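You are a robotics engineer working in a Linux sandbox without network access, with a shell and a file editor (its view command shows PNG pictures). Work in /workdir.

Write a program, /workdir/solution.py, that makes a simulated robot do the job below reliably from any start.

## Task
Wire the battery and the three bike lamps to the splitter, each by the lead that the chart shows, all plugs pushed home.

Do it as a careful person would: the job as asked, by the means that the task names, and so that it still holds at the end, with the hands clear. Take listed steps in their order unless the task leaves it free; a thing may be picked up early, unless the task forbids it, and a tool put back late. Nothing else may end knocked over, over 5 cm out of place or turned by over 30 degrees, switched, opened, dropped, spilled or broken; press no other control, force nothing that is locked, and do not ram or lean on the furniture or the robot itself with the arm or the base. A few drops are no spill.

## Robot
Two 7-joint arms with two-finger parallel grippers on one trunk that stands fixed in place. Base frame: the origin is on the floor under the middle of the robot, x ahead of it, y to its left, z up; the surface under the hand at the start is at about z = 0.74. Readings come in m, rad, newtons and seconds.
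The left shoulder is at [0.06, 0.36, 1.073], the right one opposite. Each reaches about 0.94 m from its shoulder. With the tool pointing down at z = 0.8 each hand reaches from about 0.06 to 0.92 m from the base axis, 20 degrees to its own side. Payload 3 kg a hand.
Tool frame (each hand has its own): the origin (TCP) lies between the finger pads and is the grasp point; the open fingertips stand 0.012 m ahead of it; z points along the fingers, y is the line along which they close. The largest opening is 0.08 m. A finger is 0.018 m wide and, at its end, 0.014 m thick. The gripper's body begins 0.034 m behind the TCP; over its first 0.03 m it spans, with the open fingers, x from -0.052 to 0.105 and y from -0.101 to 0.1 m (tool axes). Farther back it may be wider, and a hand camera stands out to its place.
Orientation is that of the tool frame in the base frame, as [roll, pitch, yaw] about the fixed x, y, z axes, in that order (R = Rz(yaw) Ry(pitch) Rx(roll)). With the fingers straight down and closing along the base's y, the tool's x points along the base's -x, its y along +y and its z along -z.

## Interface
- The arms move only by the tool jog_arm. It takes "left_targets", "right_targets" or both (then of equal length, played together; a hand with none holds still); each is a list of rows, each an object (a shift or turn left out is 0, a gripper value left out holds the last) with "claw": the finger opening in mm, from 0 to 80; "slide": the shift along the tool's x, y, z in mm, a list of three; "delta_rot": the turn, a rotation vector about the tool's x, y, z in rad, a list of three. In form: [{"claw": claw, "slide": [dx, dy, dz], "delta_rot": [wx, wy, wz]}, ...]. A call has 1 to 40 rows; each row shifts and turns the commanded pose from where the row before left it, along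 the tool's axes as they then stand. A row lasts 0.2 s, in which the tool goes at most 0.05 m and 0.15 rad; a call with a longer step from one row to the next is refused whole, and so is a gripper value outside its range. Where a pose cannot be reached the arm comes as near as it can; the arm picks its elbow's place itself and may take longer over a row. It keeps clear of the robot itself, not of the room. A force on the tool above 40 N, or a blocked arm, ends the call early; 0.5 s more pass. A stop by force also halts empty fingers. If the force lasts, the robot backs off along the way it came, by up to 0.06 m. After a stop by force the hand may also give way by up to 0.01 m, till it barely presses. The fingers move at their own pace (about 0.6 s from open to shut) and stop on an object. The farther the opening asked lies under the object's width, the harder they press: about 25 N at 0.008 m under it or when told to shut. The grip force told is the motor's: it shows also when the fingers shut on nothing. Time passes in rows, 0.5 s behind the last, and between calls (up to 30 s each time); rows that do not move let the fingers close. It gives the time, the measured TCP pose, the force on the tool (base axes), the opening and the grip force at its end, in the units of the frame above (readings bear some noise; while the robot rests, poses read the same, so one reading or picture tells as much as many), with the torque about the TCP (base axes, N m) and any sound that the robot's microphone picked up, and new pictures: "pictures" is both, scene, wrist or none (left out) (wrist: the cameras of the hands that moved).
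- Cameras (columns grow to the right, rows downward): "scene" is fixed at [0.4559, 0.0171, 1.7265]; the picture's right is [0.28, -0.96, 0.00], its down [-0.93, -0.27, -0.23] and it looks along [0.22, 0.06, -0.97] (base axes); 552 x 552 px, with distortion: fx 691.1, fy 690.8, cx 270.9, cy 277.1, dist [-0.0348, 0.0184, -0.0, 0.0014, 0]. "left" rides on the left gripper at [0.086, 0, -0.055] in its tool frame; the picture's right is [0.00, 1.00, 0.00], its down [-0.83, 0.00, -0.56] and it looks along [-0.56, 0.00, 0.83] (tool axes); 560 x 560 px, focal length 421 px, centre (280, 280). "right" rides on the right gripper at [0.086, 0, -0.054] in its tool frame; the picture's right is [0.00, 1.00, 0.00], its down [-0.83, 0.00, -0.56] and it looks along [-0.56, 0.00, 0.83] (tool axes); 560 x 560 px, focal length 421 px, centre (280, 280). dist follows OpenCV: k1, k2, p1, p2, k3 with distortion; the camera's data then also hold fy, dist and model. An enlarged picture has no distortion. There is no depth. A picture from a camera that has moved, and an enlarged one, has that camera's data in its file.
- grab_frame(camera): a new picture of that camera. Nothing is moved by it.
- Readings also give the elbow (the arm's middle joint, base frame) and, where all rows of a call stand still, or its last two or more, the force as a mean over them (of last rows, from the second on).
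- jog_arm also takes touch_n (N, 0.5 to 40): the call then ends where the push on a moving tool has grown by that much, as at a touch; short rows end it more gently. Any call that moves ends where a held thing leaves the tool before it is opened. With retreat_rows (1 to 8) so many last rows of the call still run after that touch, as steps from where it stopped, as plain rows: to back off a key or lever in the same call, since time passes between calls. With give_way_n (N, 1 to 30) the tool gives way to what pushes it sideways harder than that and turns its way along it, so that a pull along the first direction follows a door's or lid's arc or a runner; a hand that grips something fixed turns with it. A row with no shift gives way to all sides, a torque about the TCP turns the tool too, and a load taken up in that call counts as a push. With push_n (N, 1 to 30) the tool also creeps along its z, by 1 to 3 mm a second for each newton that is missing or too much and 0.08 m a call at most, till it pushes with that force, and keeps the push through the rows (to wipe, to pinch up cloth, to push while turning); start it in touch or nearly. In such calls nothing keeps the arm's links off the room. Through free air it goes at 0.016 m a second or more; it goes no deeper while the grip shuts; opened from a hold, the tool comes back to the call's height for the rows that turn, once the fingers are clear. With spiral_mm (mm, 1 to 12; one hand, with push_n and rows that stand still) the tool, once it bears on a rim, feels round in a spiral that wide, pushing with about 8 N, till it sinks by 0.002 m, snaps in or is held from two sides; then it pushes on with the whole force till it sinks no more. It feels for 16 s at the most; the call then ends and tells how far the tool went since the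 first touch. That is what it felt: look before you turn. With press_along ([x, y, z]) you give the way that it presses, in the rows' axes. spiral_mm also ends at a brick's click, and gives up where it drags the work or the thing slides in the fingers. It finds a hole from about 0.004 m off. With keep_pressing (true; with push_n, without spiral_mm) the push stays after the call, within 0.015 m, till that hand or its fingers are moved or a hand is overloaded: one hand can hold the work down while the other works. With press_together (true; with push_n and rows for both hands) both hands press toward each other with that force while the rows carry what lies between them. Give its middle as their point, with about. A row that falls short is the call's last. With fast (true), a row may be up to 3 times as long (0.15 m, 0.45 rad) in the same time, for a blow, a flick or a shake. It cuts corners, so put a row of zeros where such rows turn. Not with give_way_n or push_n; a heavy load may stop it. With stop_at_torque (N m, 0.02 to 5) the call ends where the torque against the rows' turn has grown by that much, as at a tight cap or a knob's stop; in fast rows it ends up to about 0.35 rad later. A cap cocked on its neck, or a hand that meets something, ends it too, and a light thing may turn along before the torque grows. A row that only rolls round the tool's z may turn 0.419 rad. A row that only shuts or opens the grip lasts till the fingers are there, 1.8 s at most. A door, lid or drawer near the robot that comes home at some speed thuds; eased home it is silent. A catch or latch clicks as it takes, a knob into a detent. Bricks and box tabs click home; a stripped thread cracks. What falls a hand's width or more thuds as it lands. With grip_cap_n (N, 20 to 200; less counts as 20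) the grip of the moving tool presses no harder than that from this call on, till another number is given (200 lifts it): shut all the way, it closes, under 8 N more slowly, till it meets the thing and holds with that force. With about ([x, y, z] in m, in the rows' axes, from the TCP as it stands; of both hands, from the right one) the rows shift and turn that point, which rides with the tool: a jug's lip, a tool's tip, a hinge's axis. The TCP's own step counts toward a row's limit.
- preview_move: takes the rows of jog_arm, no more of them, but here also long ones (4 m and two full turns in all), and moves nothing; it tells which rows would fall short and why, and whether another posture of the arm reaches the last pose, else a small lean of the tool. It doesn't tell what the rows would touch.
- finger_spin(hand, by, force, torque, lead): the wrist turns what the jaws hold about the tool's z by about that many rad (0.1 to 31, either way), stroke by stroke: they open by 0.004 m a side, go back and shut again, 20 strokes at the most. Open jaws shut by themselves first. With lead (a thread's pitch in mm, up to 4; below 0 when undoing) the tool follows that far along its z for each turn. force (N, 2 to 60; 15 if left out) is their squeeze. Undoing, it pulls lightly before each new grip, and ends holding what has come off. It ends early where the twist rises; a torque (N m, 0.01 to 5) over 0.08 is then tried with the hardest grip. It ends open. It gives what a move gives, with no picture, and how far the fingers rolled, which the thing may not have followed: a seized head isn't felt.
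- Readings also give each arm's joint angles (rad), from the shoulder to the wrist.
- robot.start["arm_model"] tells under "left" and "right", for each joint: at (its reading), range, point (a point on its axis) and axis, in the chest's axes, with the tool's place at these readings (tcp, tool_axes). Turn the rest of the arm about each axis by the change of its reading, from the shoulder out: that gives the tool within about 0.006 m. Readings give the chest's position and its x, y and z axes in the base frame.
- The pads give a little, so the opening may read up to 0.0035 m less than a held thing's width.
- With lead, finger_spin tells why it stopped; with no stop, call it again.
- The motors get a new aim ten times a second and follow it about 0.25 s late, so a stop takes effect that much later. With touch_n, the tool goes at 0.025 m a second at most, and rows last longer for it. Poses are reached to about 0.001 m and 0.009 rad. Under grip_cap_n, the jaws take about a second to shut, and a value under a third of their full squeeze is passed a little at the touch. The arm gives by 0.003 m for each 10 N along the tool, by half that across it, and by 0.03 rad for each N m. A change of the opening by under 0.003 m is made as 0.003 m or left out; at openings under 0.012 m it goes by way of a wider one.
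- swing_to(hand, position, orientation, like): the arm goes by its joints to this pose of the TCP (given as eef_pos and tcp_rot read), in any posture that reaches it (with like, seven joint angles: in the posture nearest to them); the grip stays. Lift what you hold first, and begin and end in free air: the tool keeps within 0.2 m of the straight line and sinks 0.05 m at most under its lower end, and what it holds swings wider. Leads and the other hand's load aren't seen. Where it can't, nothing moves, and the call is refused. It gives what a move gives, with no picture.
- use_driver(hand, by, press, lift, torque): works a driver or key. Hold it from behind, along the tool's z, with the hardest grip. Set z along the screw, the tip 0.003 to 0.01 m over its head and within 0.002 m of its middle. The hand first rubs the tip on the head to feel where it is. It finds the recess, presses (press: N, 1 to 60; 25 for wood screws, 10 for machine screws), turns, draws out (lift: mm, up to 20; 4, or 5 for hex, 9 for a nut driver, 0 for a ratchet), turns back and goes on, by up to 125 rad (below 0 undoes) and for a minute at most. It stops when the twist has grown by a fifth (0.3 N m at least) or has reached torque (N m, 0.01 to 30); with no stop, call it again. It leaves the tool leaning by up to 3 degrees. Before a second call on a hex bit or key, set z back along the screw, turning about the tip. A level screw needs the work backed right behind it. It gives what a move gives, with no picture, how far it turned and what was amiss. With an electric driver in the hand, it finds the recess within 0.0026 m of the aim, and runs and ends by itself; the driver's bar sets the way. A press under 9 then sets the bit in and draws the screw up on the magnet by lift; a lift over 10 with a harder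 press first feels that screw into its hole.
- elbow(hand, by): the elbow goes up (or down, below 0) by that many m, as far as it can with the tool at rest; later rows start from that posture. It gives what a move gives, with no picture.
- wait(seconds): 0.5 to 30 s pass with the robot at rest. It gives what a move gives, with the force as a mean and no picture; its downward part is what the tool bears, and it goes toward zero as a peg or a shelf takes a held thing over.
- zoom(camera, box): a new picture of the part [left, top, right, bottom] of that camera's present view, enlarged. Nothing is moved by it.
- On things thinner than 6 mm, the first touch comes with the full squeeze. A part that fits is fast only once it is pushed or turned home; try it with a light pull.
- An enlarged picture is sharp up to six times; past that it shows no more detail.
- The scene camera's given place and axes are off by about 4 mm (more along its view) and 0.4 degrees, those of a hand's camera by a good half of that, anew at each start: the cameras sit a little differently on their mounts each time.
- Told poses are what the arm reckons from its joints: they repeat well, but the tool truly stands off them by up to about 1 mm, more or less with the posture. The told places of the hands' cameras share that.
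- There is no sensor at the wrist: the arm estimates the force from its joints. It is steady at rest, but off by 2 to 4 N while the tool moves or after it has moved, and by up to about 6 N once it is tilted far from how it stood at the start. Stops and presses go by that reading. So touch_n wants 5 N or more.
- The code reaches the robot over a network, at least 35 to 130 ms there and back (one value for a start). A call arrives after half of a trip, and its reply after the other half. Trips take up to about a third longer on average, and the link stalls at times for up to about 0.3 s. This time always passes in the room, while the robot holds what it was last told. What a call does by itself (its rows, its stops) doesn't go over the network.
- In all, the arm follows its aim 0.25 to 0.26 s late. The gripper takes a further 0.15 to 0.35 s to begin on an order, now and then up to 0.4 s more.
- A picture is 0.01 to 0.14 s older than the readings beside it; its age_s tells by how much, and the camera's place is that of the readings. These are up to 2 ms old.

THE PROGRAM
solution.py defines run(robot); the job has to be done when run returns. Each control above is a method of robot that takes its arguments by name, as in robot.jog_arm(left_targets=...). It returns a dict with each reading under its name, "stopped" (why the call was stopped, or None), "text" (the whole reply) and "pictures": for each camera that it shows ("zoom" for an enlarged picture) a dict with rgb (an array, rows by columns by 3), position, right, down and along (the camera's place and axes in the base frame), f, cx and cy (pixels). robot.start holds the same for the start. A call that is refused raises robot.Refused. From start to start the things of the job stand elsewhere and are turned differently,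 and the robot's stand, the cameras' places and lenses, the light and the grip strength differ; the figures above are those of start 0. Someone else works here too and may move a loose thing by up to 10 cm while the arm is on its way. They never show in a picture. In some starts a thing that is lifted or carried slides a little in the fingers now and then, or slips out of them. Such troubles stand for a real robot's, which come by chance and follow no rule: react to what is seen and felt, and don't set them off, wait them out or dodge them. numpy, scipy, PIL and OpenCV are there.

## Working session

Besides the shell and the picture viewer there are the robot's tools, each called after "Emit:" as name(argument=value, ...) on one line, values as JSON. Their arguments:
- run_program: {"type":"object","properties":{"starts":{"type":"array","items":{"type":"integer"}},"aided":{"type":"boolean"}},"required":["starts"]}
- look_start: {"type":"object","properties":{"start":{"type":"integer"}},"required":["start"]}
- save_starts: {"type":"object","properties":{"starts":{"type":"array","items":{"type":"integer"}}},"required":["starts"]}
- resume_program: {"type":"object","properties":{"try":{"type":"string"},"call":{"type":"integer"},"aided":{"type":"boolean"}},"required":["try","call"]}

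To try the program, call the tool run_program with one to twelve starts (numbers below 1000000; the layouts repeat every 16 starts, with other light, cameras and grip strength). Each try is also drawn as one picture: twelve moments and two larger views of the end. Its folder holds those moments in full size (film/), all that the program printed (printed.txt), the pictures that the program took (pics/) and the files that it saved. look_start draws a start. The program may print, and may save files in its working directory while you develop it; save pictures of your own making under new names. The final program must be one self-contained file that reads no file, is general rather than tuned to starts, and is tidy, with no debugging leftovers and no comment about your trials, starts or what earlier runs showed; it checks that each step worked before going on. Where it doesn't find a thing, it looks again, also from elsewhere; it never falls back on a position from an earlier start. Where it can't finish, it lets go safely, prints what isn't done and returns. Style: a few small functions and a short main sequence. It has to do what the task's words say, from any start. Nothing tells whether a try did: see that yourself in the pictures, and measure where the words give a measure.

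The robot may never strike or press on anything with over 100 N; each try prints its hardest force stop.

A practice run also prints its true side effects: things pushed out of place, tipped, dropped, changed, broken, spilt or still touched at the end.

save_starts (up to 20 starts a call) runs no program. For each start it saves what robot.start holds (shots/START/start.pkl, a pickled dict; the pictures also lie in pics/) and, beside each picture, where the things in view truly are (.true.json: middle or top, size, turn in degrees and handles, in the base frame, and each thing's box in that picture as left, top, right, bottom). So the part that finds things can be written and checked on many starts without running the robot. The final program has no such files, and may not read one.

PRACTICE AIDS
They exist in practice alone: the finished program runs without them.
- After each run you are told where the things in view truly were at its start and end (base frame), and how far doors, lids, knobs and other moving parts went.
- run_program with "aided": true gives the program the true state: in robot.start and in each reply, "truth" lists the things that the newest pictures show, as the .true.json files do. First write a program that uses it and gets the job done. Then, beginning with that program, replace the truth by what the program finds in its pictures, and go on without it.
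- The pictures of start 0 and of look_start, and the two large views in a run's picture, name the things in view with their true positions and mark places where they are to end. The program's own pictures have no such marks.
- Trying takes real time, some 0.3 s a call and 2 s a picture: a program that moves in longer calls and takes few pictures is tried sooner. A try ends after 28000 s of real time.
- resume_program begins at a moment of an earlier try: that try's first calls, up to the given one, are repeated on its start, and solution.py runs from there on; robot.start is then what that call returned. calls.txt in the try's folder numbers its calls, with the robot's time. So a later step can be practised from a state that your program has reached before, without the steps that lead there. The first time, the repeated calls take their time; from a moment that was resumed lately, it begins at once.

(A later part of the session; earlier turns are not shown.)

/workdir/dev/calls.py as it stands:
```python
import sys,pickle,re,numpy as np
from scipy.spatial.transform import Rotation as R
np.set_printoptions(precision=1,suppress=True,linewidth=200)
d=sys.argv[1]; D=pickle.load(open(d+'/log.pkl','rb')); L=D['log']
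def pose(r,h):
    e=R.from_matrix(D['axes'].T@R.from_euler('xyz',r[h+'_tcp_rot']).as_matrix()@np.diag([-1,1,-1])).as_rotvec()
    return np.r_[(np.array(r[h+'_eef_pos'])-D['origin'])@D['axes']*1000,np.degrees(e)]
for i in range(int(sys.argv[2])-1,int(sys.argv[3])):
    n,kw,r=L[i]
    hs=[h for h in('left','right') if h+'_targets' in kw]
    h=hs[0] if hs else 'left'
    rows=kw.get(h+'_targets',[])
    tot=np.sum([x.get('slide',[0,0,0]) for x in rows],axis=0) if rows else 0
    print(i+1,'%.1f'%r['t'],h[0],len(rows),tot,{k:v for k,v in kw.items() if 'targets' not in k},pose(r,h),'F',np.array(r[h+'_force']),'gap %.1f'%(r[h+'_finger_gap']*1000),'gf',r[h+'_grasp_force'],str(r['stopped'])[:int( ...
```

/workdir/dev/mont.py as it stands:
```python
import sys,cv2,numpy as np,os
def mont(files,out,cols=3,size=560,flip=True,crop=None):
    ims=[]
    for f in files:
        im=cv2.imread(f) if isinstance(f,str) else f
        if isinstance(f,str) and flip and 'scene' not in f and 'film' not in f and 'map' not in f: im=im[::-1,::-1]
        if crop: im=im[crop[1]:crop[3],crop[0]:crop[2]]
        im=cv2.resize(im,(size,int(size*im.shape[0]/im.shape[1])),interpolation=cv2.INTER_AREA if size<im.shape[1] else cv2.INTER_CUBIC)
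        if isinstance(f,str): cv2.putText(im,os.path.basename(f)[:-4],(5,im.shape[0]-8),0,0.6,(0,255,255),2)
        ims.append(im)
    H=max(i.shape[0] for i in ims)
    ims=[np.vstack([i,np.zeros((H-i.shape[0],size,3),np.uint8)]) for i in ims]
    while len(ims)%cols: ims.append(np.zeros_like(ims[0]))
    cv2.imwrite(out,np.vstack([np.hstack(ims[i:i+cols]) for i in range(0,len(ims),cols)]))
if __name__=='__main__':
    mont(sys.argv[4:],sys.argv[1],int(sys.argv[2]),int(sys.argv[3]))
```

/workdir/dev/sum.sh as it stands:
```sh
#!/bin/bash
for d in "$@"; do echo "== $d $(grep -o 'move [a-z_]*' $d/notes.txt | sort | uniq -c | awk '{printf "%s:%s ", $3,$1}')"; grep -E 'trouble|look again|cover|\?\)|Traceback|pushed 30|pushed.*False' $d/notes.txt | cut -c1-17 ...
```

View /tmp/m.png

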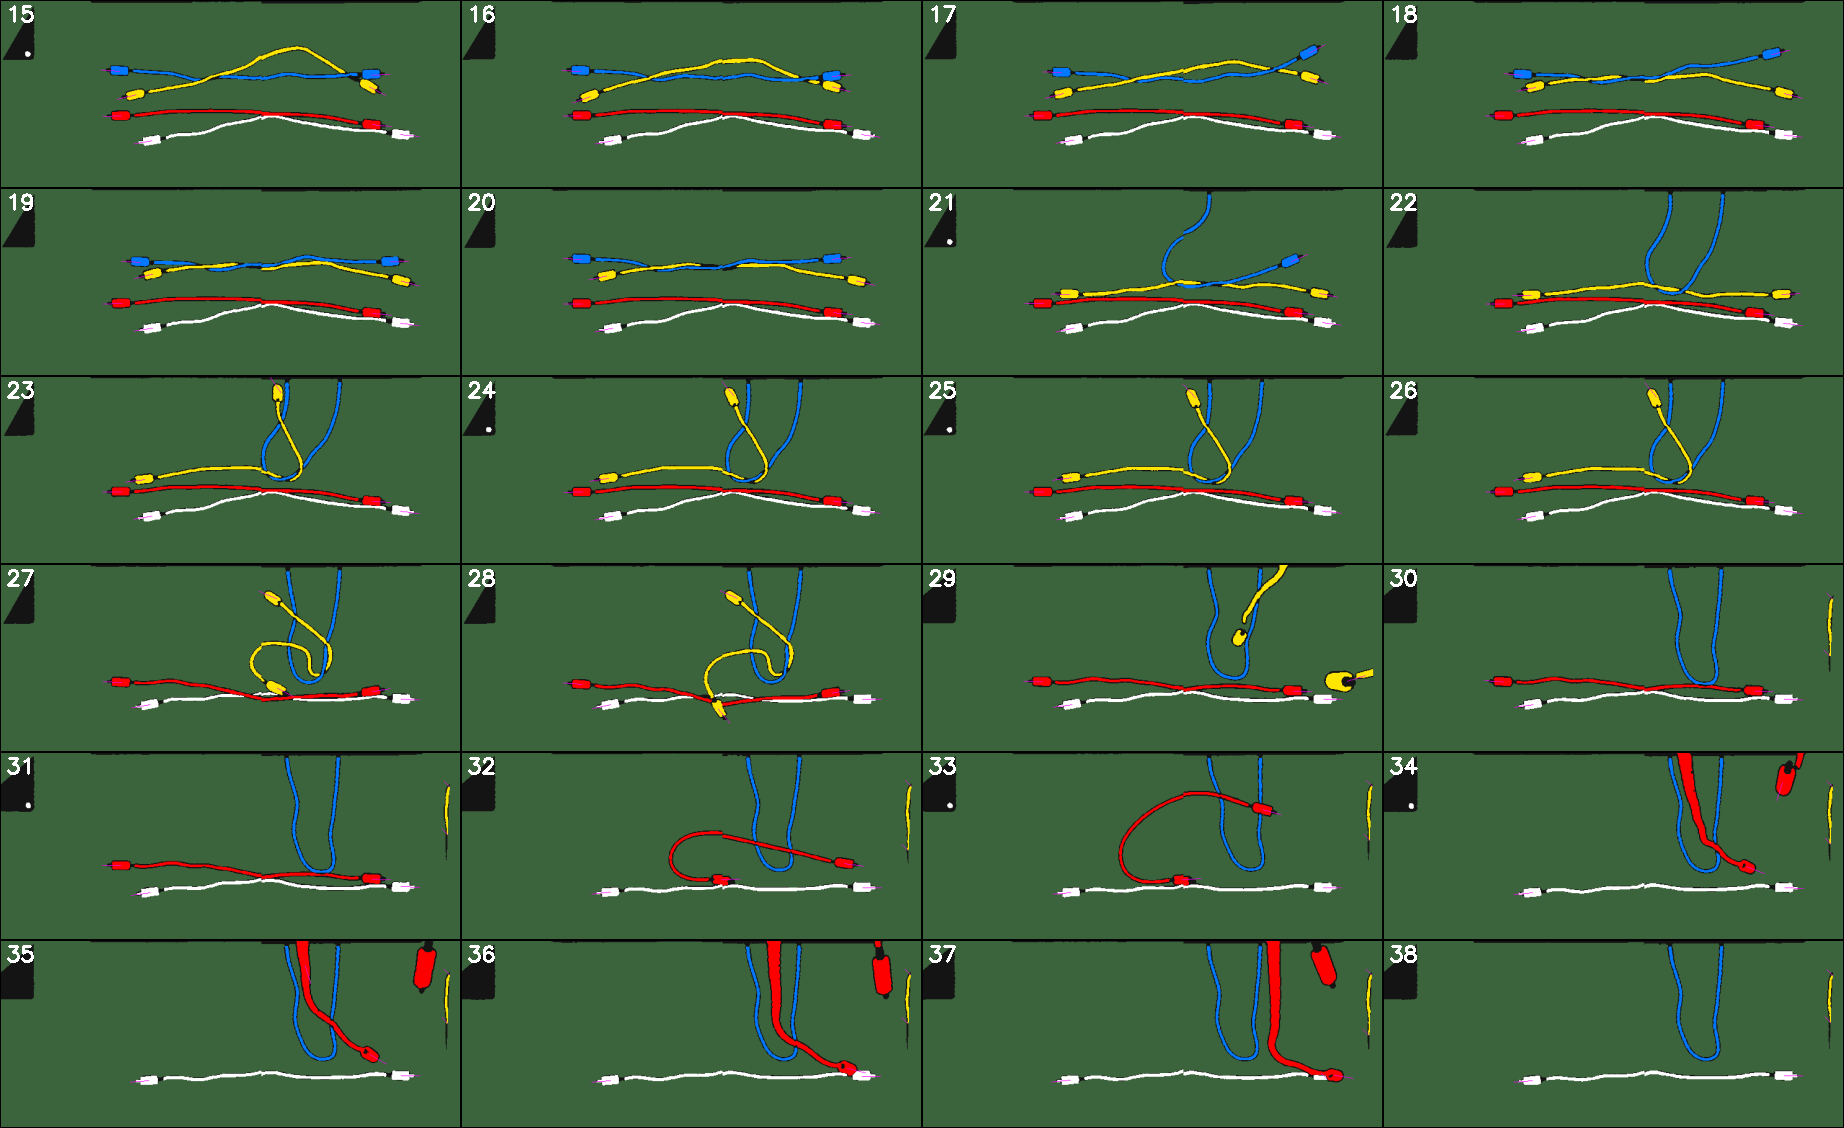

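```bash
cd /workdir; cat dev/inject.py; python dev/calls.py runs/013_start35 238 249 | cut -c1-260; python dev/calls.py runs/013_start35 289 303 | cut -c1-260; ls runs/013_start35/pics | grep -E "^(24[0-9]|29[0-9]|30[0-3])" | tr '\n' ' '
```

```text
# ---- development: own faults, to exercise the recovery
_rng = np.random.default_rng()
_plain = _Spy.__getattr__
def _faulty(self, name):
    call = _plain(self, name)
    def wrapped(**kw):
        a = _S.get('arms')
        hs = [h for h in SIDE if h + '_targets' in kw]
        if name == 'jog_arm' and len(hs) == 1 and a.reply[hs[0] + '_grasp_force'] > 5 and a.gap(hs[0]) > 0.001:
            key = hs[0] + '_targets'; rows = kw[key]
            if len(rows) >= 8 and 'touch_n' not in kw and _rng.random() < 0.2:
                call(**{key: rows[:_rng.integers(3, len(rows))]})
                call(**{key: [{'claw': 22}]})
                r = dict(call(**{key: [{'claw': 0}]})); r['stopped'] = 'FAKE slip'
                a.reply = r; note('fake slip at', a.pose(hs[0]) * 1000)
                return r
            if kw.get('push_n') == 24 and _rng.random() < 0.12:
                call(**{**kw, 'push_n': 9})
                note('fake half seat')
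                return call(**{key: [{'claw': 20}]})
        return call(**kw)
    return wrapped
_Spy.__getattr__ = _faulty
238 580.2 l 13 [ 96.1 319.3  -1.5] {'pictures': 'none'} [-221.   499.6  299.9    0.    -0.3    0. ] F [ 1.2 -1.   0. ] gap 14.1 gf 0.0 None 
239 581.5 r 3 [-1.1 -0.7 40.3] {'pictures': 'none'} [-147.2  -32.9   24.6    0.2    0.1  -79.6] F [0.2 1.  1.6] gap 13.7 gf 0.1 None 
240 585.8 r 20 [ 0.4  0.6 16.6] {'touch_n': 6} [-146.6  -32.4   12.    -0.2   -0.2  -79.6] F [1.4 0.8 1. ] gap 13.7 gf 0.1 stopped in row 19 (right hand): the force on the tool change 
241 586.7 r 1 [ 0  0 -1] {} [-146.8  -32.5   13.2   -0.2   -0.2  -79.6] F [1.5 0.4 0.7] gap 13.7 gf 0.0 None 
242 587.7 r 1 [0 0 0] {'pictures': 'wrist'} [-146.8  -32.5   13.2   -0.2   -0.2  -79.6] F [1.5 0.4 0.7] gap 2.3 gf 35.0 None 
243 590.6 r 18 [-78.9 -18.3 -14.4] {'pictures': 'none'} [-150.2 -164.4  142.5    0.1    0.2  -89.4] F [-0.1  1.1  0.6] gap 0.0 gf 26.7 stopped in row 12 (right hand): the held thing left the tool 
244 591.8 r 1 [0 0 0] {} [-150.1 -164.4  142.3   -0.1    0.1  -89.3] F [0.2 1.3 0.4] gap 14.1 gf 0.1 None 
245 592.7 r 1 [0. 0. 0.] {'pictures': 'none'} [-150.1 -164.4  142.3   -0.1    0.1  -89.3] F [0.2 1.3 0.4] gap 14.1 gf 0.0 None 
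246 595.7 l 12 [ -96.7 -319.9    3.8] {'pictures': 'wrist'} [-125.3  179.7  285.5   -0.    14.7   -0.1] F [ 1.2  0.6 -0.5] gap 14.1 gf 0.0 None 
247 597.6 l 2 [ 36.3  30.3 -21. ] {'pictures': 'wrist'} [-154.9  210.3  315.1   -0.1   15.2   -0.1] F [ 1.2 -0.6  0.2] gap 14.1 gf 0.0 None 
248 602.4 l 16 [ 62.2 289.7  24.5] {'pictures': 'wrist'} [-220.8  500.   299.7    0.2    0.1    0.1] F [ 1.  -0.5 -0.5] gap 14.1 gf 0.0 None 
249 603.7 r 1 [0 0 0] {} [-183.1 -294.2   64.6    0.1   -0.   106.9] F [0.3 0.7 1.3] gap 28.9 gf 0.0 None 
289 696.2 l 11 [ 62.8 288.1  24.1] {'pictures': 'none'} [-221.1  499.3  300.4    0.1    0.1    0.3] F [ 1.9 -1.  -0.5] gap 14.1 gf 0.0 None 
290 697.5 r 3 [-0.6  1.5 41.6] {'pictures': 'none'} [-106.5   59.3   24.3    0.2   -0.1  -53.2] F [0.9 1.  1. ] gap 13.7 gf 0.1 None 
291 701.6 r 19 [ 0.1 -0.  16.3] {'touch_n': 6} [-106.7   59.2   12.1   -0.1   -0.1  -52.9] F [1.8 0.6 1.7] gap 13.7 gf 0.1 stopped in row 18 (right hand): the force on the tool change 
292 702.5 r 1 [ 0  0 -1] {} [-106.5   59.1   12.8   -0.1   -0.1  -52.9] F [1.5 0.6 0.8] gap 13.7 gf 0.0 None 
293 703.7 r 1 [0 0 0] {'pictures': 'wrist'} [-106.5   59.1   12.8   -0.2   -0.3  -52.9] F [1.4 0.5 0.8] gap 3.0 gf 35.1 None 
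294 708.2 r 19 [-147.  -120.3  -99.4] {} [-150.3 -120.2  112.2   -0.1    0.1  -89.8] F [0.5 0.7 0.2] gap 3.0 gf 34.4 None 
295 709.6 r 1 [0 0 0] {} [-150.2 -120.4  112.2   -0.1    0.1  -89.8] F [0.6 0.8 0.2] gap 22.0 gf 0.0 None 
296 710.9 r 1 [0 0 0] {} [-150.2 -120.4  112.2   -0.1    0.1  -89.8] F [0.7 0.9 0.2] gap 1.9 gf 35.1 None 
297 712.7 r 6 [ 0.   0.  84.2] {'pictures': 'none'} [-149.9 -120.    28.6   -0.1    0.1  -89.8] F [-0.1  0.   0.8] gap 1.9 gf 35.2 None 
298 715.9 r 13 [-0.4 -0.3 13.6] {'touch_n': 6} [-150.7 -120.4   15.9   -0.1    0.1  -89.9] F [-0.5  0.4  3.9] gap 1.9 gf 34.7 None 
299 717.2 r 1 [0 0 0] {} [-150.7 -120.4   15.9   -0.1    0.1  -89.8] F [-0.6  0.5  4.4] gap 13.3 gf 0.0 None 
300 718.4 r 3 [ -0.   -0.  -94.1] {'pictures': 'none'} [-150.9 -120.8  108.7   -0.1    0.1  -89.8] F [0.9 1.  0.5] gap 13.7 gf 0.0 None 
301 721.5 l 12 [ -95.9 -319.9    3.9] {'pictures': 'wrist'} [-125.2  179.5  285.     0.    14.8    0.2] F [ 0.9  1.  -0.7] gap 14.1 gf 0.0 None 
302 723.1 l 2 [ 36.5  30.6 -21.4] {'pictures': 'wrist'} [-154.3  210.5  314.9   -0.1   14.9   -0.2] F [ 1.6 -0.2 -1.3] gap 14.1 gf 0.0 None 
303 726.5 l 10 [ 63.1 289.4  24.2] {'pictures': 'none'} [-221.   500.   301.1    0.3    0.3   -0.1] F [ 1.  -0.5 -0.5] gap 14.1 gf 0.1 None 
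243_left.json 243_left.png 243_right.json 243_right.png 292_left.json 292_left.png 292_right.json 292_right.png 293_left.json 293_left.png 293_right.json 293_right.png 294_left.json 294_left.png 294_right.json 294_right.png 298_left.json 298_left.png 298_right.json 298_right.png 299_left.json 299_left.png 299_right.json 299_right.png 
```

```bash
cd /workdir; ls runs/013_start35/pics | grep right.png | tr '\n' ' ' | tail -c 1800; grep -n "^ *24[2-9]\|^ *30[12]" runs/013_start35/calls.txt | cut -c1-140
```

```text
000_right.png 001_right.png 002_right.png 003_right.png 005_right.png 009_right.png 016_right.png 030_right.png 037_right.png 041_right.png 053_right.png 060_right.png 062_right.png 072_right.png 079_right.png 080_right.png 090_right.png 097_right.png 103_right.png 109_right.png 115_right.png 121_right.png 127_right.png 133_right.png 134_right.png 145_right.png 156_right.png 162_right.png 168_right.png 174_right.png 175_right.png 184_right.png 190_right.png 191_right.png 202_right.png 203_right.png 213_right.png 214_right.png 218_right.png 219_right.png 224_right.png 225_right.png 235_right.png 243_right.png 250_right.png 256_right.png 259_right.png 264_right.png 270_right.png 281_right.png 288_right.png 292_right.png 293_right.png 294_right.png 298_right.png 299_right.png 304_right.png 310_right.png 311_right.png 318_right.png 323_right.png 324_right.png 325_right.png 335_right.png 336_right.png 342_right.png 351_right.png 352_right.png 357_right.png 360_right.png 361_right.png 370_right.png 371_right.png 379_right.png 380_right.png 381_right.png 385_right.png 386_right.png 387_right.png 396_right.png 397_right.png 398_right.png 402_right.png 403_right.png 408_right.png 409_right.png 414_right.png 420_right.png 421_right.png 426_right.png 429_right.png 430_right.png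 431_right.png 434_right.png 441_right.png 442_right.png 447_right.png 452_right.png 453_right.png 454_right.png 457_right.png 462_right.png 464_right.png 466_right.png 475_right.png 476_right.png 477_right.png 487_right.png 488_right.png 242:242 587.7 s jog_arm
243:243 590.6 s jog_arm
244:244 591.8 s jog_arm
245:245 592.7 s jog_arm
246:246 595.7 s jog_arm
247:247 597.6 s jog_arm
248:248 602.4 s jog_arm
249:249 603.7 s jog_arm
301:301 721.5 s jog_arm
302:302 723.1 s jog_arm
```

```bash
cd /workdir; P=runs/013_start35/pics; python dev/mont.py /tmp/m.png 3 520 $P/288_right.png $P/292_right.png $P/294_right.png $P/351_right.png $P/357_right.png $P/360_right.png
```

```text
(no output)
```

View /tmp/m.png

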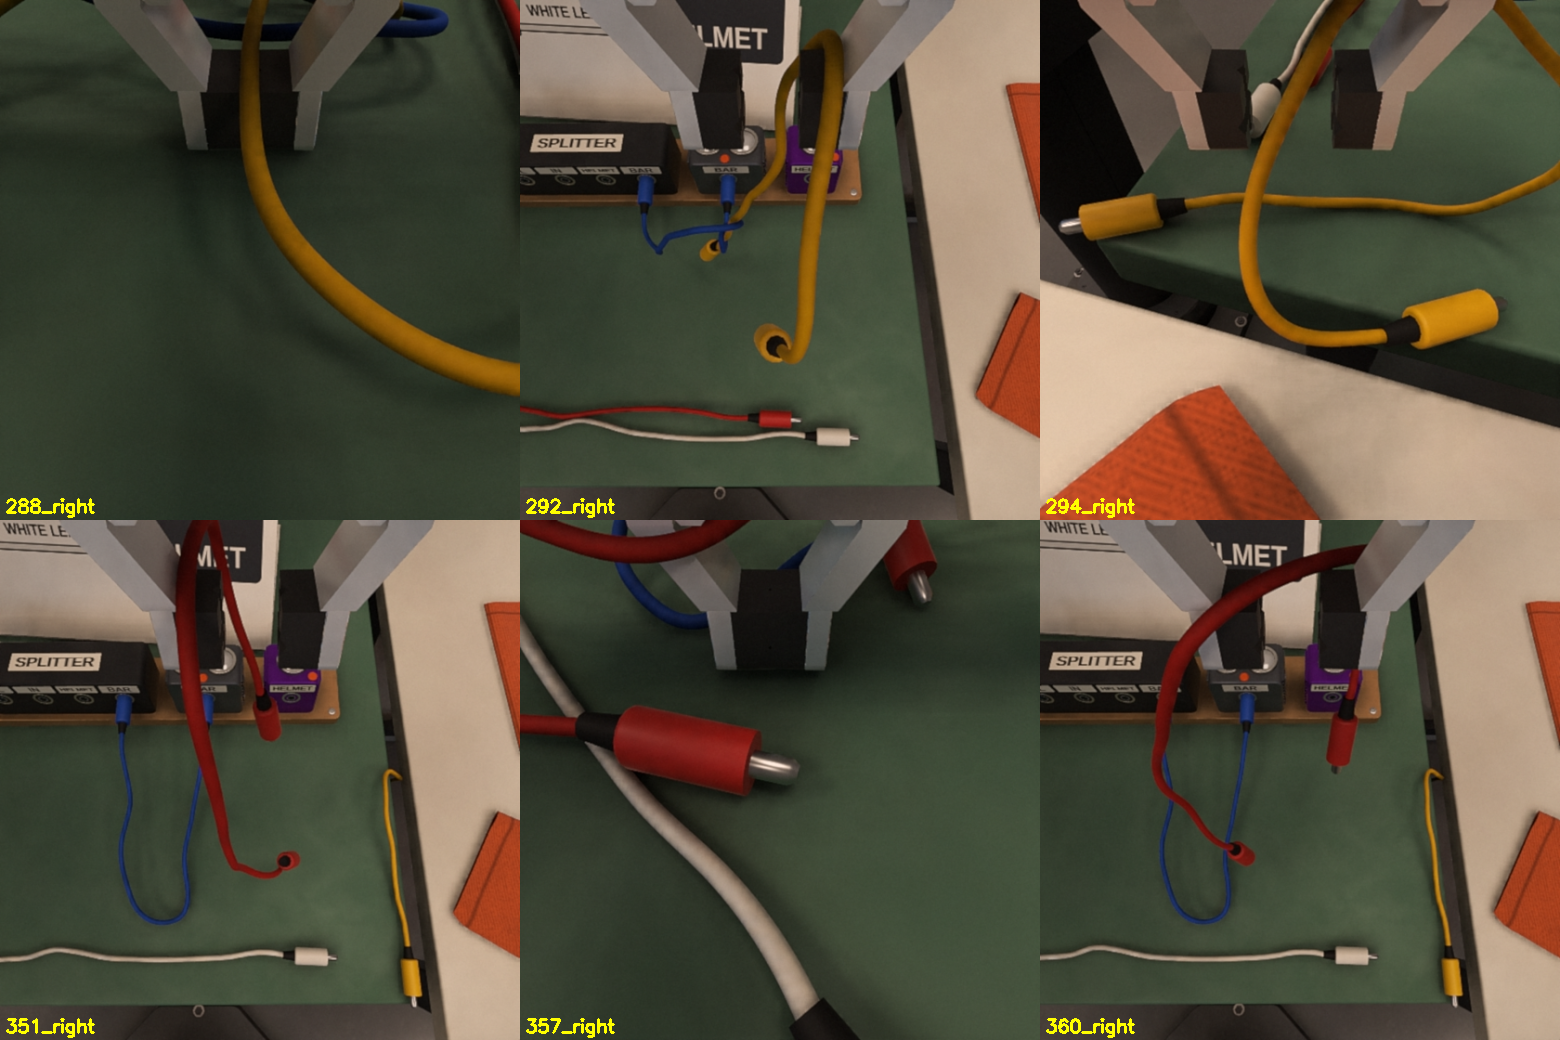

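Emit:
run_program(starts=[48,49,50,51,52,53,54,55])

```text
start 48: the program ran to its end; ended at 476 s after 184 calls; force stops 0; side effects: none; picture: runs/014_start48/film.png
truly, at the start (base frame, m): blue lead middle [0.719, 0.016, 0.743]; blue plug middle [0.731, 0.218, 0.746], turned -3.0 degrees; blue plug middle [0.708, -0.185, 0.746], turned 177.0 degrees; red lead middle [0.698, 0.173, 0.743]; red plug middle [0.704, 0.37, 0.746], turned -16.0 degrees; red plug middle [0.707, -0.026, 0.746], turned 175.0 degrees; white lead middle [0.677, 0.084, 0.744]; white plug middle [0.742, 0.272, 0.746], turned -31.0 degrees; white plug middle [0.659, -0.114, 0.746], turned -178.0 degrees; yellow lead middle [0.612, 0.077, 0.743]; yellow plug middle [0.611, 0.279, 0.746], turned 0.0 degrees; yellow plug middle [0.612, -0.125, 0.746], turned -180.0 degrees
truly, at the end (base frame, m): blue lead middle [0.644, -0.009, 0.763]; blue plug middle [0.749, 0.023, 0.782], turned -90.0 degrees; blue plug middle [0.748, -0.053, 0.783], turned -90.0 degrees; red lead middle [0.654, 0.195, 0.761]; red plug middle [0.749, 0.292, 0.782], turned -89.0 degrees; red plug middle [0.749, 0.099, 0.782], turned -90.0 degrees; white lead middle [0.651, -0.035, 0.768]; white plug middle [0.749, 0.061, 0.782], turned -90.0 degrees; white plug middle [0.749, -0.132, 0.782], turned -90.0 degrees; yellow lead middle [0.645, 0.164, 0.763]; yellow plug middle [0.749, 0.208, 0.782], turned -90.0 degrees; yellow plug middle [0.749, 0.137, 0.782], turned -90.0 degrees; pedal platform middle [0.777, 0.51, 0.81], turned -90.0 degrees; wiring chart middle [0.948, 0.034, 0.873], turned -96.0 degrees; spindle nut middle [0.694, 0.54, 0.763], turned -90.0 degrees
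All eight plugs are home.

start 49: the program ran to its end; ended at 454 s after 177 calls; force stops 0; side effects: none; picture: runs/014_start49/film.png
truly, at the start (base frame, m): blue lead middle [0.642, 0.003, 0.743]; blue plug middle [0.64, 0.205, 0.746], turned 0.0 degrees; blue plug middle [0.643, -0.199, 0.746], turned -180.0 degrees; red lead middle [0.597, 0.072, 0.743]; red plug middle [0.607, 0.273, 0.746], turned -2.0 degrees; red plug middle [0.59, -0.13, 0.746], turned 179.0 degrees; white lead middle [0.572, -0.029, 0.743]; white plug middle [0.547, 0.171, 0.746], turned 7.0 degrees; white plug middle [0.598, -0.229, 0.746], turned -172.0 degrees; yellow lead middle [0.477, 0.007, 0.743]; yellow plug middle [0.477, 0.209, 0.746], turned 0.0 degrees; yellow plug middle [0.476, -0.194, 0.746], turned 180.0 degrees; pedal platform middle [0.677, 0.46, 0.81], turned -90.0 degrees; spindle nut middle [0.594, 0.49, 0.763], turned -90.0 degrees; wiring chart middle [0.856, 0.087, 0.873], turned -88.0 degrees
truly, at the end (base frame, m): blue lead middle [0.544, -0.059, 0.763]; blue plug middle [0.649, -0.027, 0.782], turned -90.0 degrees; blue plug middle [0.649, -0.103, 0.782], turned -90.0 degrees; red lead middle [0.553, 0.146, 0.761]; red plug middle [0.648, 0.242, 0.783], turned -89.0 degrees; red plug middle [0.649, 0.049, 0.782], turned -90.0 degrees; white lead middle [0.552, -0.085, 0.768]; white plug middle [0.649, 0.011, 0.782], turned -90.0 degrees; white plug middle [0.649, -0.182, 0.782], turned -90.0 degrees; yellow lead middle [0.545, 0.115, 0.763]; yellow plug middle [0.649, 0.158, 0.782], turned -90.0 degrees; yellow plug middle [0.649, 0.087, 0.782], turned -90.0 degrees; pedal platform middle [0.677, 0.46, 0.81], turned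 -90.0 degrees; wiring chart middle [0.856, 0.087, 0.873], turned -88.0 degrees
All eight plugs are home.

start 50: the program ran to its end; ended at 676 s after 273 calls; force stops 0; side effects: none; picture: runs/014_start50/film.png
truly, at the start (base frame, m): blue lead middle [0.577, -0.024, 0.744]; blue plug middle [0.57, 0.178, 0.747], turned 1.0 degrees; blue plug middle [0.58, -0.226, 0.746], turned -179.0 degrees; red lead middle [0.563, 0.044, 0.743]; red plug middle [0.595, 0.243, 0.746], turned -8.0 degrees; red plug middle [0.534, -0.156, 0.746], turned 171.0 degrees; white lead middle [0.482, -0.076, 0.744]; white plug middle [0.442, 0.12, 0.746], turned 7.0 degrees; white plug middle [0.518, -0.274, 0.746], turned -170.0 degrees; yellow lead middle [0.496, 0.033, 0.743]; yellow plug middle [0.507, 0.235, 0.746], turned -5.0 degrees; yellow plug middle [0.473, -0.167, 0.746], turned 172.0 degrees; pedal platform middle [0.627, 0.41, 0.81], turned -90.0 degrees; wiring chart middle [0.831, 0.003, 0.873], turned -91.0 degrees
truly, at the end (base frame, m): blue lead middle [0.495, -0.12, 0.764]; blue plug middle [0.599, -0.077, 0.782], turned 90.0 degrees; blue plug middle [0.599, -0.153, 0.782], turned 90.0 degrees; red lead middle [0.512, 0.079, 0.761]; red plug middle [0.599, 0.192, 0.782], turned -89.0 degrees; red plug middle [0.599, -0.001, 0.782], turned -90.0 degrees; white lead middle [0.501, -0.135, 0.769]; white plug middle [0.599, -0.039, 0.783], turned -90.0 degrees; white plug middle [0.599, -0.232, 0.782], turned -90.0 degrees; yellow lead middle [0.495, 0.064, 0.763]; yellow plug middle [0.599, 0.108, 0.782], turned -90.0 degrees; yellow plug middle [0.599, 0.037, 0.782], turned -90.0 degrees; pedal platform middle [0.627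, 0.41, 0.81], turned -90.0 degrees; wiring chart middle [0.831, 0.003, 0.873], turned -91.0 degrees
All eight plugs are home.

start 51: the program ran to its end; ended at 464 s after 183 calls; force stops 0; side effects: none; picture: runs/014_start51/film.png
truly, at the start (base frame, m): blue lead middle [0.586, -0.015, 0.743]; blue plug middle [0.592, 0.187, 0.746], turned -2.0 degrees; blue plug middle [0.578, -0.217, 0.746], turned 178.0 degrees; red lead middle [0.548, 0.081, 0.744]; red plug middle [0.572, 0.281, 0.746], turned -1.0 degrees; red plug middle [0.526, -0.12, 0.746], turned 177.0 degrees; white lead middle [0.473, -0.035, 0.743]; white plug middle [0.508, 0.163, 0.746], turned -10.0 degrees; white plug middle [0.438, -0.234, 0.746], turned 170.0 degrees; yellow lead middle [0.551, 0.077, 0.743]; yellow plug middle [0.513, 0.274, 0.746], turned 1.0 degrees; yellow plug middle [0.595, -0.12, 0.747], turned -172.0 degrees; pedal platform middle [0.627, 0.46, 0.81], turned -90.0 degrees; spindle nut middle [0.544, 0.49, 0.763], turned -90.0 degrees; wiring chart middle [0.806, 0.037, 0.873], turned -94.0 degrees
truly, at the end (base frame, m): blue lead middle [0.495, -0.071, 0.763]; blue plug middle [0.599, -0.027, 0.782], turned 90.0 degrees; blue plug middle [0.599, -0.103, 0.782], turned 99.0 degrees; red lead middle [0.502, 0.147, 0.766]; red plug middle [0.599, 0.242, 0.783], turned -90.0 degrees; red plug middle [0.599, 0.049, 0.782], turned -90.0 degrees; white lead middle [0.501, -0.083, 0.771]; white plug middle [0.599, 0.011, 0.782], turned -90.0 degrees; white plug middle [0.599, -0.182, 0.782], turned -90.0 degrees; yellow lead middle [0.494, 0.116, 0.762]; yellow plug middle [0.599, 0.158, 0.782], turned -90.0 degrees; yellow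 plug middle [0.599, 0.087, 0.782], turned -90.0 degrees; pedal platform middle [0.627, 0.46, 0.81], turned -90.0 degrees; wiring chart middle [0.806, 0.037, 0.873], turned -94.0 degrees
All eight plugs are home.

start 52: the program ran to its end; ended at 431 s after 169 calls; force stops 0; side effects: none; picture: runs/014_start52/film.png
truly, at the start (base frame, m): blue lead middle [0.683, -0.102, 0.743]; blue plug middle [0.695, 0.099, 0.746], turned -5.0 degrees; blue plug middle [0.678, -0.303, 0.746], turned 179.0 degrees; red lead middle [0.665, -0.034, 0.743]; red plug middle [0.687, 0.167, 0.746], turned -7.0 degrees; red plug middle [0.645, -0.234, 0.746], turned 174.0 degrees; white lead middle [0.581, -0.009, 0.743]; white plug middle [0.642, 0.184, 0.746], turned -16.0 degrees; white plug middle [0.522, -0.201, 0.746], turned 165.0 degrees; yellow lead middle [0.547, -0.11, 0.744]; yellow plug middle [0.565, 0.09, 0.746], turned -14.0 degrees; yellow plug middle [0.535, -0.312, 0.746], turned 172.0 degrees; pedal platform middle [0.727, 0.36, 0.81], turned -90.0 degrees; spindle nut middle [0.644, 0.39, 0.763], turned -90.0 degrees
truly, at the end (base frame, m): blue lead middle [0.594, -0.16, 0.762]; blue plug middle [0.699, -0.127, 0.782], turned -90.0 degrees; blue plug middle [0.699, -0.203, 0.782], turned -89.0 degrees; red lead middle [0.604, 0.046, 0.76]; red plug middle [0.699, 0.142, 0.782], turned -90.0 degrees; red plug middle [0.699, -0.051, 0.782], turned -90.0 degrees; white lead middle [0.602, -0.187, 0.767]; white plug middle [0.699, -0.089, 0.782], turned -90.0 degrees; white plug middle [0.699, -0.282, 0.782], turned -90.0 degrees; yellow lead middle [0.595, 0.014, 0.762]; yellow plug middle [0.699, 0.058, 0.782], turned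 -90.0 degrees; yellow plug middle [0.699, -0.013, 0.782], turned -90.0 degrees; pedal platform middle [0.727, 0.36, 0.81], turned -90.0 degrees; wiring chart middle [0.916, -0.137, 0.873], turned -86.0 degrees
All eight plugs are home.

start 53: the program ran to its end; ended at 466 s after 173 calls; force stops 0; side effects: none; picture: runs/014_start53/film.png
truly, at the start (base frame, m): blue lead middle [0.739, 0.11, 0.743]; blue plug middle [0.732, 0.311, 0.746], turned 2.0 degrees; blue plug middle [0.745, -0.092, 0.746], turned -178.0 degrees; red lead middle [0.708, 0.199, 0.743]; red plug middle [0.714, 0.401, 0.746], turned -1.0 degrees; red plug middle [0.704, -0.003, 0.746], turned 179.0 degrees; white lead middle [0.626, 0.017, 0.743]; white plug middle [0.647, 0.218, 0.746], turned -6.0 degrees; white plug middle [0.605, -0.183, 0.746], turned 173.0 degrees; yellow lead middle [0.609, 0.126, 0.743]; yellow plug middle [0.623, 0.327, 0.746], turned -3.0 degrees; yellow plug middle [0.562, -0.069, 0.746], turned 156.0 degrees; spindle nut middle [0.694, 0.54, 0.763], turned -90.0 degrees
truly, at the end (base frame, m): blue lead middle [0.644, -0.008, 0.762]; blue plug middle [0.749, 0.023, 0.782], turned -90.0 degrees; blue plug middle [0.749, -0.053, 0.782], turned -90.0 degrees; red lead middle [0.654, 0.196, 0.76]; red plug middle [0.749, 0.292, 0.782], turned -90.0 degrees; red plug middle [0.749, 0.099, 0.782], turned -89.0 degrees; white lead middle [0.652, -0.035, 0.767]; white plug middle [0.749, 0.061, 0.782], turned -90.0 degrees; white plug middle [0.749, -0.132, 0.782], turned -90.0 degrees; yellow lead middle [0.645, 0.164, 0.762]; yellow plug middle [0.749, 0.208, 0.782], turned -89.0 degrees; yellow plug middle [0.749,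 0.137, 0.782], turned -90.0 degrees; pedal platform middle [0.777, 0.51, 0.81], turned -90.0 degrees; wiring chart middle [0.971, 0.072, 0.873], turned -89.0 degrees
All eight plugs are home.

start 54: the program ran to its end; ended at 484 s after 179 calls; force stops 0; side effects: none; picture: runs/014_start54/film.png
truly, at the start (base frame, m): blue lead middle [0.585, 0.01, 0.743]; blue plug middle [0.596, 0.211, 0.746], turned -3.0 degrees; blue plug middle [0.573, -0.192, 0.746], turned 177.0 degrees; red lead middle [0.534, 0.043, 0.743]; red plug middle [0.528, 0.245, 0.746], turned 2.0 degrees; red plug middle [0.54, -0.159, 0.746], turned -178.0 degrees; white lead middle [0.487, -0.068, 0.744]; white plug middle [0.411, 0.11, 0.746], turned 41.0 degrees; white plug middle [0.502, -0.266, 0.746], turned -179.0 degrees; yellow lead middle [0.494, 0.12, 0.743]; yellow plug middle [0.514, 0.32, 0.746], turned -6.0 degrees; yellow plug middle [0.474, -0.081, 0.746], turned 174.0 degrees; pedal platform middle [0.627, 0.41, 0.81], turned -90.0 degrees; spindle nut middle [0.544, 0.44, 0.763], turned -90.0 degrees; wiring chart middle [0.794, -0.006, 0.873], turned -93.0 degrees; leaflet middle [0.836, 0.58, 0.873], turned -90.0 degrees
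truly, at the end (base frame, m): blue lead middle [0.494, -0.106, 0.764]; blue plug middle [0.599, -0.077, 0.782], turned -90.0 degrees; blue plug middle [0.598, -0.153, 0.783], turned -93.0 degrees; red lead middle [0.503, 0.093, 0.761]; red plug middle [0.599, 0.192, 0.782], turned -89.0 degrees; red plug middle [0.599, -0.001, 0.782], turned -91.0 degrees; white lead middle [0.501, -0.136, 0.769]; white plug middle [0.599, -0.039, 0.782], turned -90.0 degrees; white plug middle [0.599, -0.232, 0.782], turned -90.0 degrees; yellow lead middle [0.495, 0.065, 0.762]; yellow plug middle [0.599, 0.108, 0.782], turned -91.0 degrees; yellow plug middle [0.599, 0.037, 0.782], turned -90.0 degrees; pedal platform middle [0.627, 0.41, 0.81], turned -90.0 degrees; spindle nut middle [0.544, 0.44, 0.763], turned -90.0 degrees; wiring chart middle [0.794, -0.006, 0.873], turned -93.0 degrees
All eight plugs are home.

start 55: the program ran to its end; ended at 482 s after 186 calls; force stops 0; side effects: none; picture: runs/014_start55/film.png
truly, at the start (base frame, m): blue lead middle [0.638, -0.035, 0.743]; blue plug middle [0.638, 0.166, 0.746], turned 0.0 degrees; blue plug middle [0.638, -0.237, 0.746], turned 180.0 degrees; red lead middle [0.55, -0.006, 0.744]; red plug middle [0.559, 0.195, 0.746], turned 6.0 degrees; red plug middle [0.563, -0.203, 0.746], turned -159.0 degrees; white lead middle [0.598, -0.137, 0.743]; white plug middle [0.603, 0.065, 0.746], turned -1.0 degrees; white plug middle [0.594, -0.339, 0.746], turned 180.0 degrees; yellow lead middle [0.569, -0.071, 0.744]; yellow plug middle [0.541, 0.129, 0.746], turned -1.0 degrees; yellow plug middle [0.611, -0.268, 0.747], turned -172.0 degrees; pedal platform middle [0.677, 0.36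, 0.81], turned -90.0 degrees; spindle nut middle [0.594, 0.39, 0.763], turned -90.0 degrees; orange t-shirt middle [0.577, -0.678, 0.742], its own corners (two of the hem, then the upper outer ends) [[0.809, -0.844, 0.742], [0.809, -0.511, 0.742], [0.462, -0.425, 0.743], [0.462, -0.93, 0.743]], the middle of its top edge [0.374, -0.678, 0.742], 100% lying open; wiring chart middle [0.868, -0.076, 0.873], turned -86.0 degrees
truly, at the end (base frame, m): blue lead middle [0.544, -0.156, 0.763]; blue plug middle [0.649, -0.127, 0.782], turned -90.0 degrees; blue plug middle [0.649, -0.203, 0.782], turned -90.0 degrees; red lead middle [0.551, 0.044, 0.769]; red plug middle [0.649, 0.142, 0.782], turned 90.0 degrees; red plug middle [0.649, -0.051, 0.782], turned 90.0 degrees; white lead middle [0.551, -0.181, 0.767]; white plug middle [0.649, -0.089, 0.782], turned -90.0 degrees; white plug middle [0.649, -0.282, 0.782], turned -90.0 degrees; yellow lead middle [0.545, 0.016, 0.762]; yellow plug middle [0.649, 0.058, 0.782], turned -90.0 degrees; yellow plug middle [0.649, -0.013, 0.782], turned -90.0 degrees; pedal platform middle [0.677, 0.36, 0.81], turned -90.0 degrees; wiring chart middle [0.868, -0.076, 0.873], turned -86.0 degrees
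All eight plugs are home.
```

```bash
cd /workdir; dev/sum.sh runs/014*; grep -v "above\|gap\|cover\|expected\|ring\|hover" runs/014_start50/notes.txt | cut -c1-170
```

```text
== runs/014_start48 carry_cable:3 carry_plug:4 plug_in:8 rake:7 
== runs/014_start49 carry_cable:1 carry_plug:6 plug_in:8 rake:6 
== runs/014_start50 carry_cable:8 carry_plug:9 plug_in:8 rake:5 
== runs/014_start51 carry_cable:4 carry_plug:4 plug_in:8 rake:5 
== runs/014_start52 carry_cable:3 carry_plug:4 plug_in:8 rake:4 
== runs/014_start53 carry_cable:1 carry_plug:6 plug_in:8 rake:5 
[326s #119] pushed 24 [  9.8   0.4  -1.5  -9.3 -16.7] False 
[334s #120] pushed 30 [17.7 -0.  -1.6 17.  34.3] True it sank and bears again, or is held from
== runs/014_start54 carry_plug:6 plug_in:9 rake:5 
[277s #101] pushed 24 [ 8.8 -0.3  0.3  8.4 -6.5] False 
[285s #102] pushed 30 [ 13.4  -0.    1.4  10.5 -46.5] True  it sank and bears again, or is held fro
[314s #112] pushed 24 [  9.2  -0.2   2.8   3.2 -41.3] False  it sank and bears again, or is held fro
[322s #113] pushed 30 [  9.7   0.1   2.7  -5.3 -44.3] False  it sank and bears again, or is held fro
[324s #114] trouble the red plug did not go into IN
== runs/014_start55 carry_cable:3 carry_plug:4 plug_in:8 rake:7 
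[5s #2] board [ 0.615 -0.018  0.74   0.   ] 0.5896 (array([ 0.6125, -0.0198,  0.7409,  0.0015]), array([ 0.6126, -0.0198,  0.7401, -0.0057])) (np.float64(0.32865062355995
[7s #3] map 0 r(-78,-135,-100) r(-16,265,84) y(-139,-146,-99) y(-104,256,85) b(-33,-205,-90) b(-42,200,89) w(-95,-254,-80) w(-170,141,98)
[7s #3] move carry_plug L c=-0.22 w(-170,141,98) at(-170,139,98) to(-226,176)
[30s #12] map 1 r(-77,-135,-99) r(-17,264,83) y(-139,-146,-98) y(-105,256,86) b(-32,-205,-89) b(-42,200,90) w(-97,-202,-77) w(-225,179,94)
[30s #12] move rake R c=-0.14 w(-97,-202,-77) at(-76,-194,0) to(-110,-180)
[45s #17] map 2 r(-77,-135,-100) r(-16,264,84) y(-139,-146,-99) y(-105,255,85) b(-32,-205,-88) b(-42,200,90) w(-119,-206,-89) w(-224,181,98)
[45s #17] move carry_plug R c=-0.22 w(-119,-206,-89) at(-119,-204,-89) to(-226,-224)
[67s #26] map 3 r(-77,-135,-100) r(-16,264,83) y(-139,-146,-96) y(-105,256,85) b(-32,-205,-88) b(-42,200,90) w(-227,-225,-90) w(-225,178,97)
[67s #26] move carry_plug R c=-0.15 y(-139,-146,-96) at(-138,-144,-96) to(-191,-176)
[89s #35] map 4 r(-77,-136,-100) r(-16,264,83) y(-191,-178,-90) y(-110,213,76) b(-32,-205,-89) b(-42,200,90) w(-227,-225,-91) w(-225,178,97)
[89s #35] move carry_cable L c=-0.08 y(-110,213,76) at(-118,179,74) to(-191,224)
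[93s #36] unwound left [ 0.5 -0.  -0.1  2.2  0.1  1.2  0.4] [-125.6  179.5  283.5   -4.5 -255. ]
[114s #46] map 5 r(-77,-135,-99) r(-16,264,82) y(-188,-179,-92) y(-191,224,90) b(-32,-205,-89) b(-42,200,90) w(-227,-226,-90) w(-225,178,97)
[114s #46] move rake R c=0.00 r(-77,-135,-99) at(-53,-127,0) to(-110,-118)
[130s #51] map 6 r(-127,-122,-112) r(-17,264,84) y(-189,-179,-92) y(-191,224,91) b(-32,-205,-89) b(-41,199,90) w(-227,-225,-90) w(-224,178,97)
[130s #51] move carry_plug L c=-0.08 r(-127,-122,-112) at(-126,-120,-112) to(-156,-224)
[151s #60] map 7 r(-157,-225,-92) r(-38,158,74) y(-189,-179,-92) y(-192,225,90) b(-32,-207,-89) b(-47,195,86) w(-227,-225,-91) w(-225,178,99)
[151s #60] move rake L c=0.04 r(-38,158,74) at(-20,150,0) to(-110,139)
[167s #65] map 8 r(-160,-236,-101) r(-123,162,96) y(-188,-179,-92) y(-191,225,91) b(-51,-206,-84) b(-136,189,97) w(-227,-226,-93) w(-225,178,98)
[167s #65] move rake R c=0.07 b(-51,-206,-84) at(-30,-198,0) to(-110,-184)
[183s #70] map 9 r(-160,-236,-100) r(-122,163,96) y(-189,-179,-92) y(-191,224,90) b(-125,-209,-99) b(-136,189,98) w(-227,-225,-90) w(-225,178,98)
[183s #70] move carry_plug R c=0.09 b(-136,189,98) at(-136,187,108) to(-121,224)
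[204s #79] map 10 r(-161,-240,-101) r(-114,160,90) y(-189,-179,-91) y(-191,224,91) b(-121,-175,-90) b(-122,230,87) w(-227,-225,-90) w(-225,178,96)
[204s #79] move carry_cable R c=0.28 r(-114,160,90) at(-145,-148,87) to(-156,176)
[231s #89] map 11 r(-135,-225,-77) r(-94,160,58) y(-188,-179,-91) y(-191,224,91) b(-120,-189,-88) b(-121,214,89) w(-227,-225,-91) w(-225,178,96)
[231s #89] move carry_plug R c=-0.08 r(-135,-225,-77) at(-136,-223,-77) to(-156,-230)
[252s #98] map 12 r(-155,-232,-88) r(-95,161,66) y(-188,-179,-92) y(-191,224,90) b(-120,-189,-88) b(-121,214,91) w(-226,-226,-91) w(-225,178,97)
[252s #98] move rake L c=0.00 r(-95,161,66) at(-70,153,0) to(-110,143)
[266s #103] map 13 r(-155,-231,-87) r(-119,169,82) y(-188,-179,-92) y(-191,224,90) b(-121,-189,-88) b(-124,215,85) w(-227,-226,-90) w(-225,178,98)
[266s #103] move carry_cable L c=0.22 r(-119,169,82) at(-150,-96,76) to(-156,176)
[293s #113] map 14 r(-120,-15,87) r(-101,166,68) y(-189,-179,-92) y(-191,224,91) b(-119,-196,-92) b(-117,207,92) w(-227,-226,-90) w(-225,178,99)
[293s #113] move carry_cable L c=0.03 r(-101,166,68) at(-133,103,54) to(-156,245)
[316s #123] map 15 r(-114,-8,31) r(-156,246,95) y(-189,-179,-90) y(-192,224,90) b(-118,-195,-94) b(-113,206,99) w(-227,-226,-90) w(-225,178,96)
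[316s #123] move carry_cable R c=-0.01 r(-114,-8,31) at(-149,-26,28) to(-156,-224)
[340s #133] map 16 r(-148,-220,-72) r(-157,158,108) y(-189,-179,-92) y(-191,224,91) b(-118,-194,-93) b(-113,207,99) w(-227,-225,-92) w(-225,178,96)
[340s #133] move carry_plug R c=-0.08 r(-157,158,108) at(-156,156,108) to(-156,176)
[362s #142] map 17 r(-143,-206,-69) r(-156,178,92) y(-190,-179,-90) y(-192,225,91) b(-119,-194,-94) b(-113,207,100) w(-227,-225,-92) w(-225,179,97)
[362s #142] move carry_cable R c=-0.01 r(-143,-206,-69) at(-155,-172,-66) to(-156,-224)
[384s #152] map 18 r(-147,-222,-72) r(-154,157,103) y(-189,-179,-89) y(-191,224,91) b(-118,-194,-94) b(-113,206,100) w(-226,-226,-92) w(-225,178,98)
[384s #152] move carry_plug L c=-0.02 r(-154,157,103) at(-153,155,103) to(-156,176)
[388s #153] unwound left [ 0.6 -0.  -0.2  2.2  0.1  1.2  0.3] [-124.4  179.9  284.5   -3.4 -265. ]
[408s #162] map 19 r(-143,-205,-69) r(-156,179,91) y(-189,-179,-90) y(-191,224,91) b(-118,-195,-94) b(-113,207,99) w(-227,-225,-90) w(-225,178,97)
[408s #162] move carry_cable R c=0.00 r(-143,-205,-69) at(-163,-157,-57) to(-156,-224)
[432s #172] map 20 r(-151,-223,-76) r(-153,145,117) y(-189,-180,-90) y(-191,224,91) b(-120,-194,-103) b(-114,206,99) w(-227,-226,-92) w(-225,178,99)
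[432s #172] move carry_cable L c=0.02 r(-153,145,117) at(-127,78,96) to(-156,176)
[455s #182] map 21 r(-128,-140,-16) r(-156,178,95) y(-190,-179,-91) y(-191,224,92) b(-119,-194,-105) b(-113,206,99) w(-227,-226,-91) w(-225,178,98)
[455s #182] move carry_plug R c=-0.02 r(-128,-140,-16) at(-130,-140,-16) to(-156,-224)
[458s #183] unwound right [ 0.4 -0.1 -0.1  2.2  0.1  1.2  0.3] [-124.7 -179.9  284.9   -0.4 -256. ]
[478s #192] map 22 r(-154,-222,-75) r(-154,167,94) y(-190,-179,-89) y(-191,224,91) b(-119,-194,-105) b(-113,206,100) w(-227,-225,-90) w(-225,178,96)
[478s #192] move plug_in R c=-0.04 b(-113,206,100) at(-113,204,100) to(0,-57)
[499s #199] pushed 24 [ 12.7  -0.1  -1.1   0.3 -22.5] True  it sank and bears again, or is held fro
[503s #202] map 23 r(-154,-222,-74) r(-153,167,95) y(-190,-179,-89) y(-191,224,92) b(-122,-211,-41) w(-227,-225,-90) w(-225,178,94)
[503s #202] move plug_in R c=-0.03 b(-122,-211,-41) at(-123,-210,-31) to(0,-133)
[521s #209] pushed 24 [ 12.8  -0.2  -1.1   3.6 -16.9] True  it sank and bears again, or is held fro
[526s #212] map 24 r(-153,-221,-71) r(-153,166,95) y(-191,-180,-87) y(-191,223,92) w(-227,-226,-91) w(-225,178,95)
[526s #212] move plug_in R c=-0.04 r(-153,-221,-71) at(-154,-219,-71) to(0,19)
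[546s #219] pushed 24 [ 12.2   0.1  -1.1   7.5 -24.6] True  it sank and bears again, or is held fro
[551s #222] map 25 r(-161,167,56) y(-191,-180,-88) y(-191,223,90) w(-227,-226,-91) w(-225,178,96)
[551s #222] move plug_in L c=-0.04 r(-161,167,56) at(-163,165,56) to(0,212)
[555s #223] unwound left [ 0.5 -0.  -0.1  2.2  0.1  1.2  0.4] [-125.6  181.6  285.    -0.8 -260. ]
[573s #230] pushed 24 [ 13.3   0.1  -0.6  -8.7 -24.7] True it sank and bears again, or is held from
[577s #233] map 26 y(-191,-180,-88) y(-191,223,92) w(-227,-225,-90) w(-225,179,96)
[577s #233] move plug_in L c=-0.04 y(-191,-180,-88) at(-191,-178,-88) to(0,57)
[599s #240] pushed 24 [ 13.7   0.1  -0.2  -0.1 -28. ] True it sank and bears again, or is held from
[604s #243] map 27 y(-194,226,69) w(-227,-225,-90) w(-226,179,90)
[604s #243] move plug_in L c=-0.04 y(-194,226,69) at(-195,224,69) to(0,128)
[622s #250] pushed 24 [ 12.6   0.3  -0.1  -2.  -18. ] True it sank and bears again, or is held from
[627s #253] map 28 w(-226,-225,-92) w(-225,179,94)
[627s #253] move plug_in R c=-0.04 w(-225,179,94) at(-225,177,94) to(0,-19)
[647s #260] pushed 24 [ 12.    0.1  -0.4   3.4 -23.7] True  it sank and bears again, or is held fro
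[652s #263] map 29 w(-232,-227,-66)
[652s #263] move plug_in R c=-0.04 w(-232,-227,-66) at(-233,-225,-66) to(0,-212)
[671s #270] pushed 24 [ 13.2   0.3  -0.6   5.6 -26.2] True  it sank and bears again, or is held fro
[676s #273] map 30 
```

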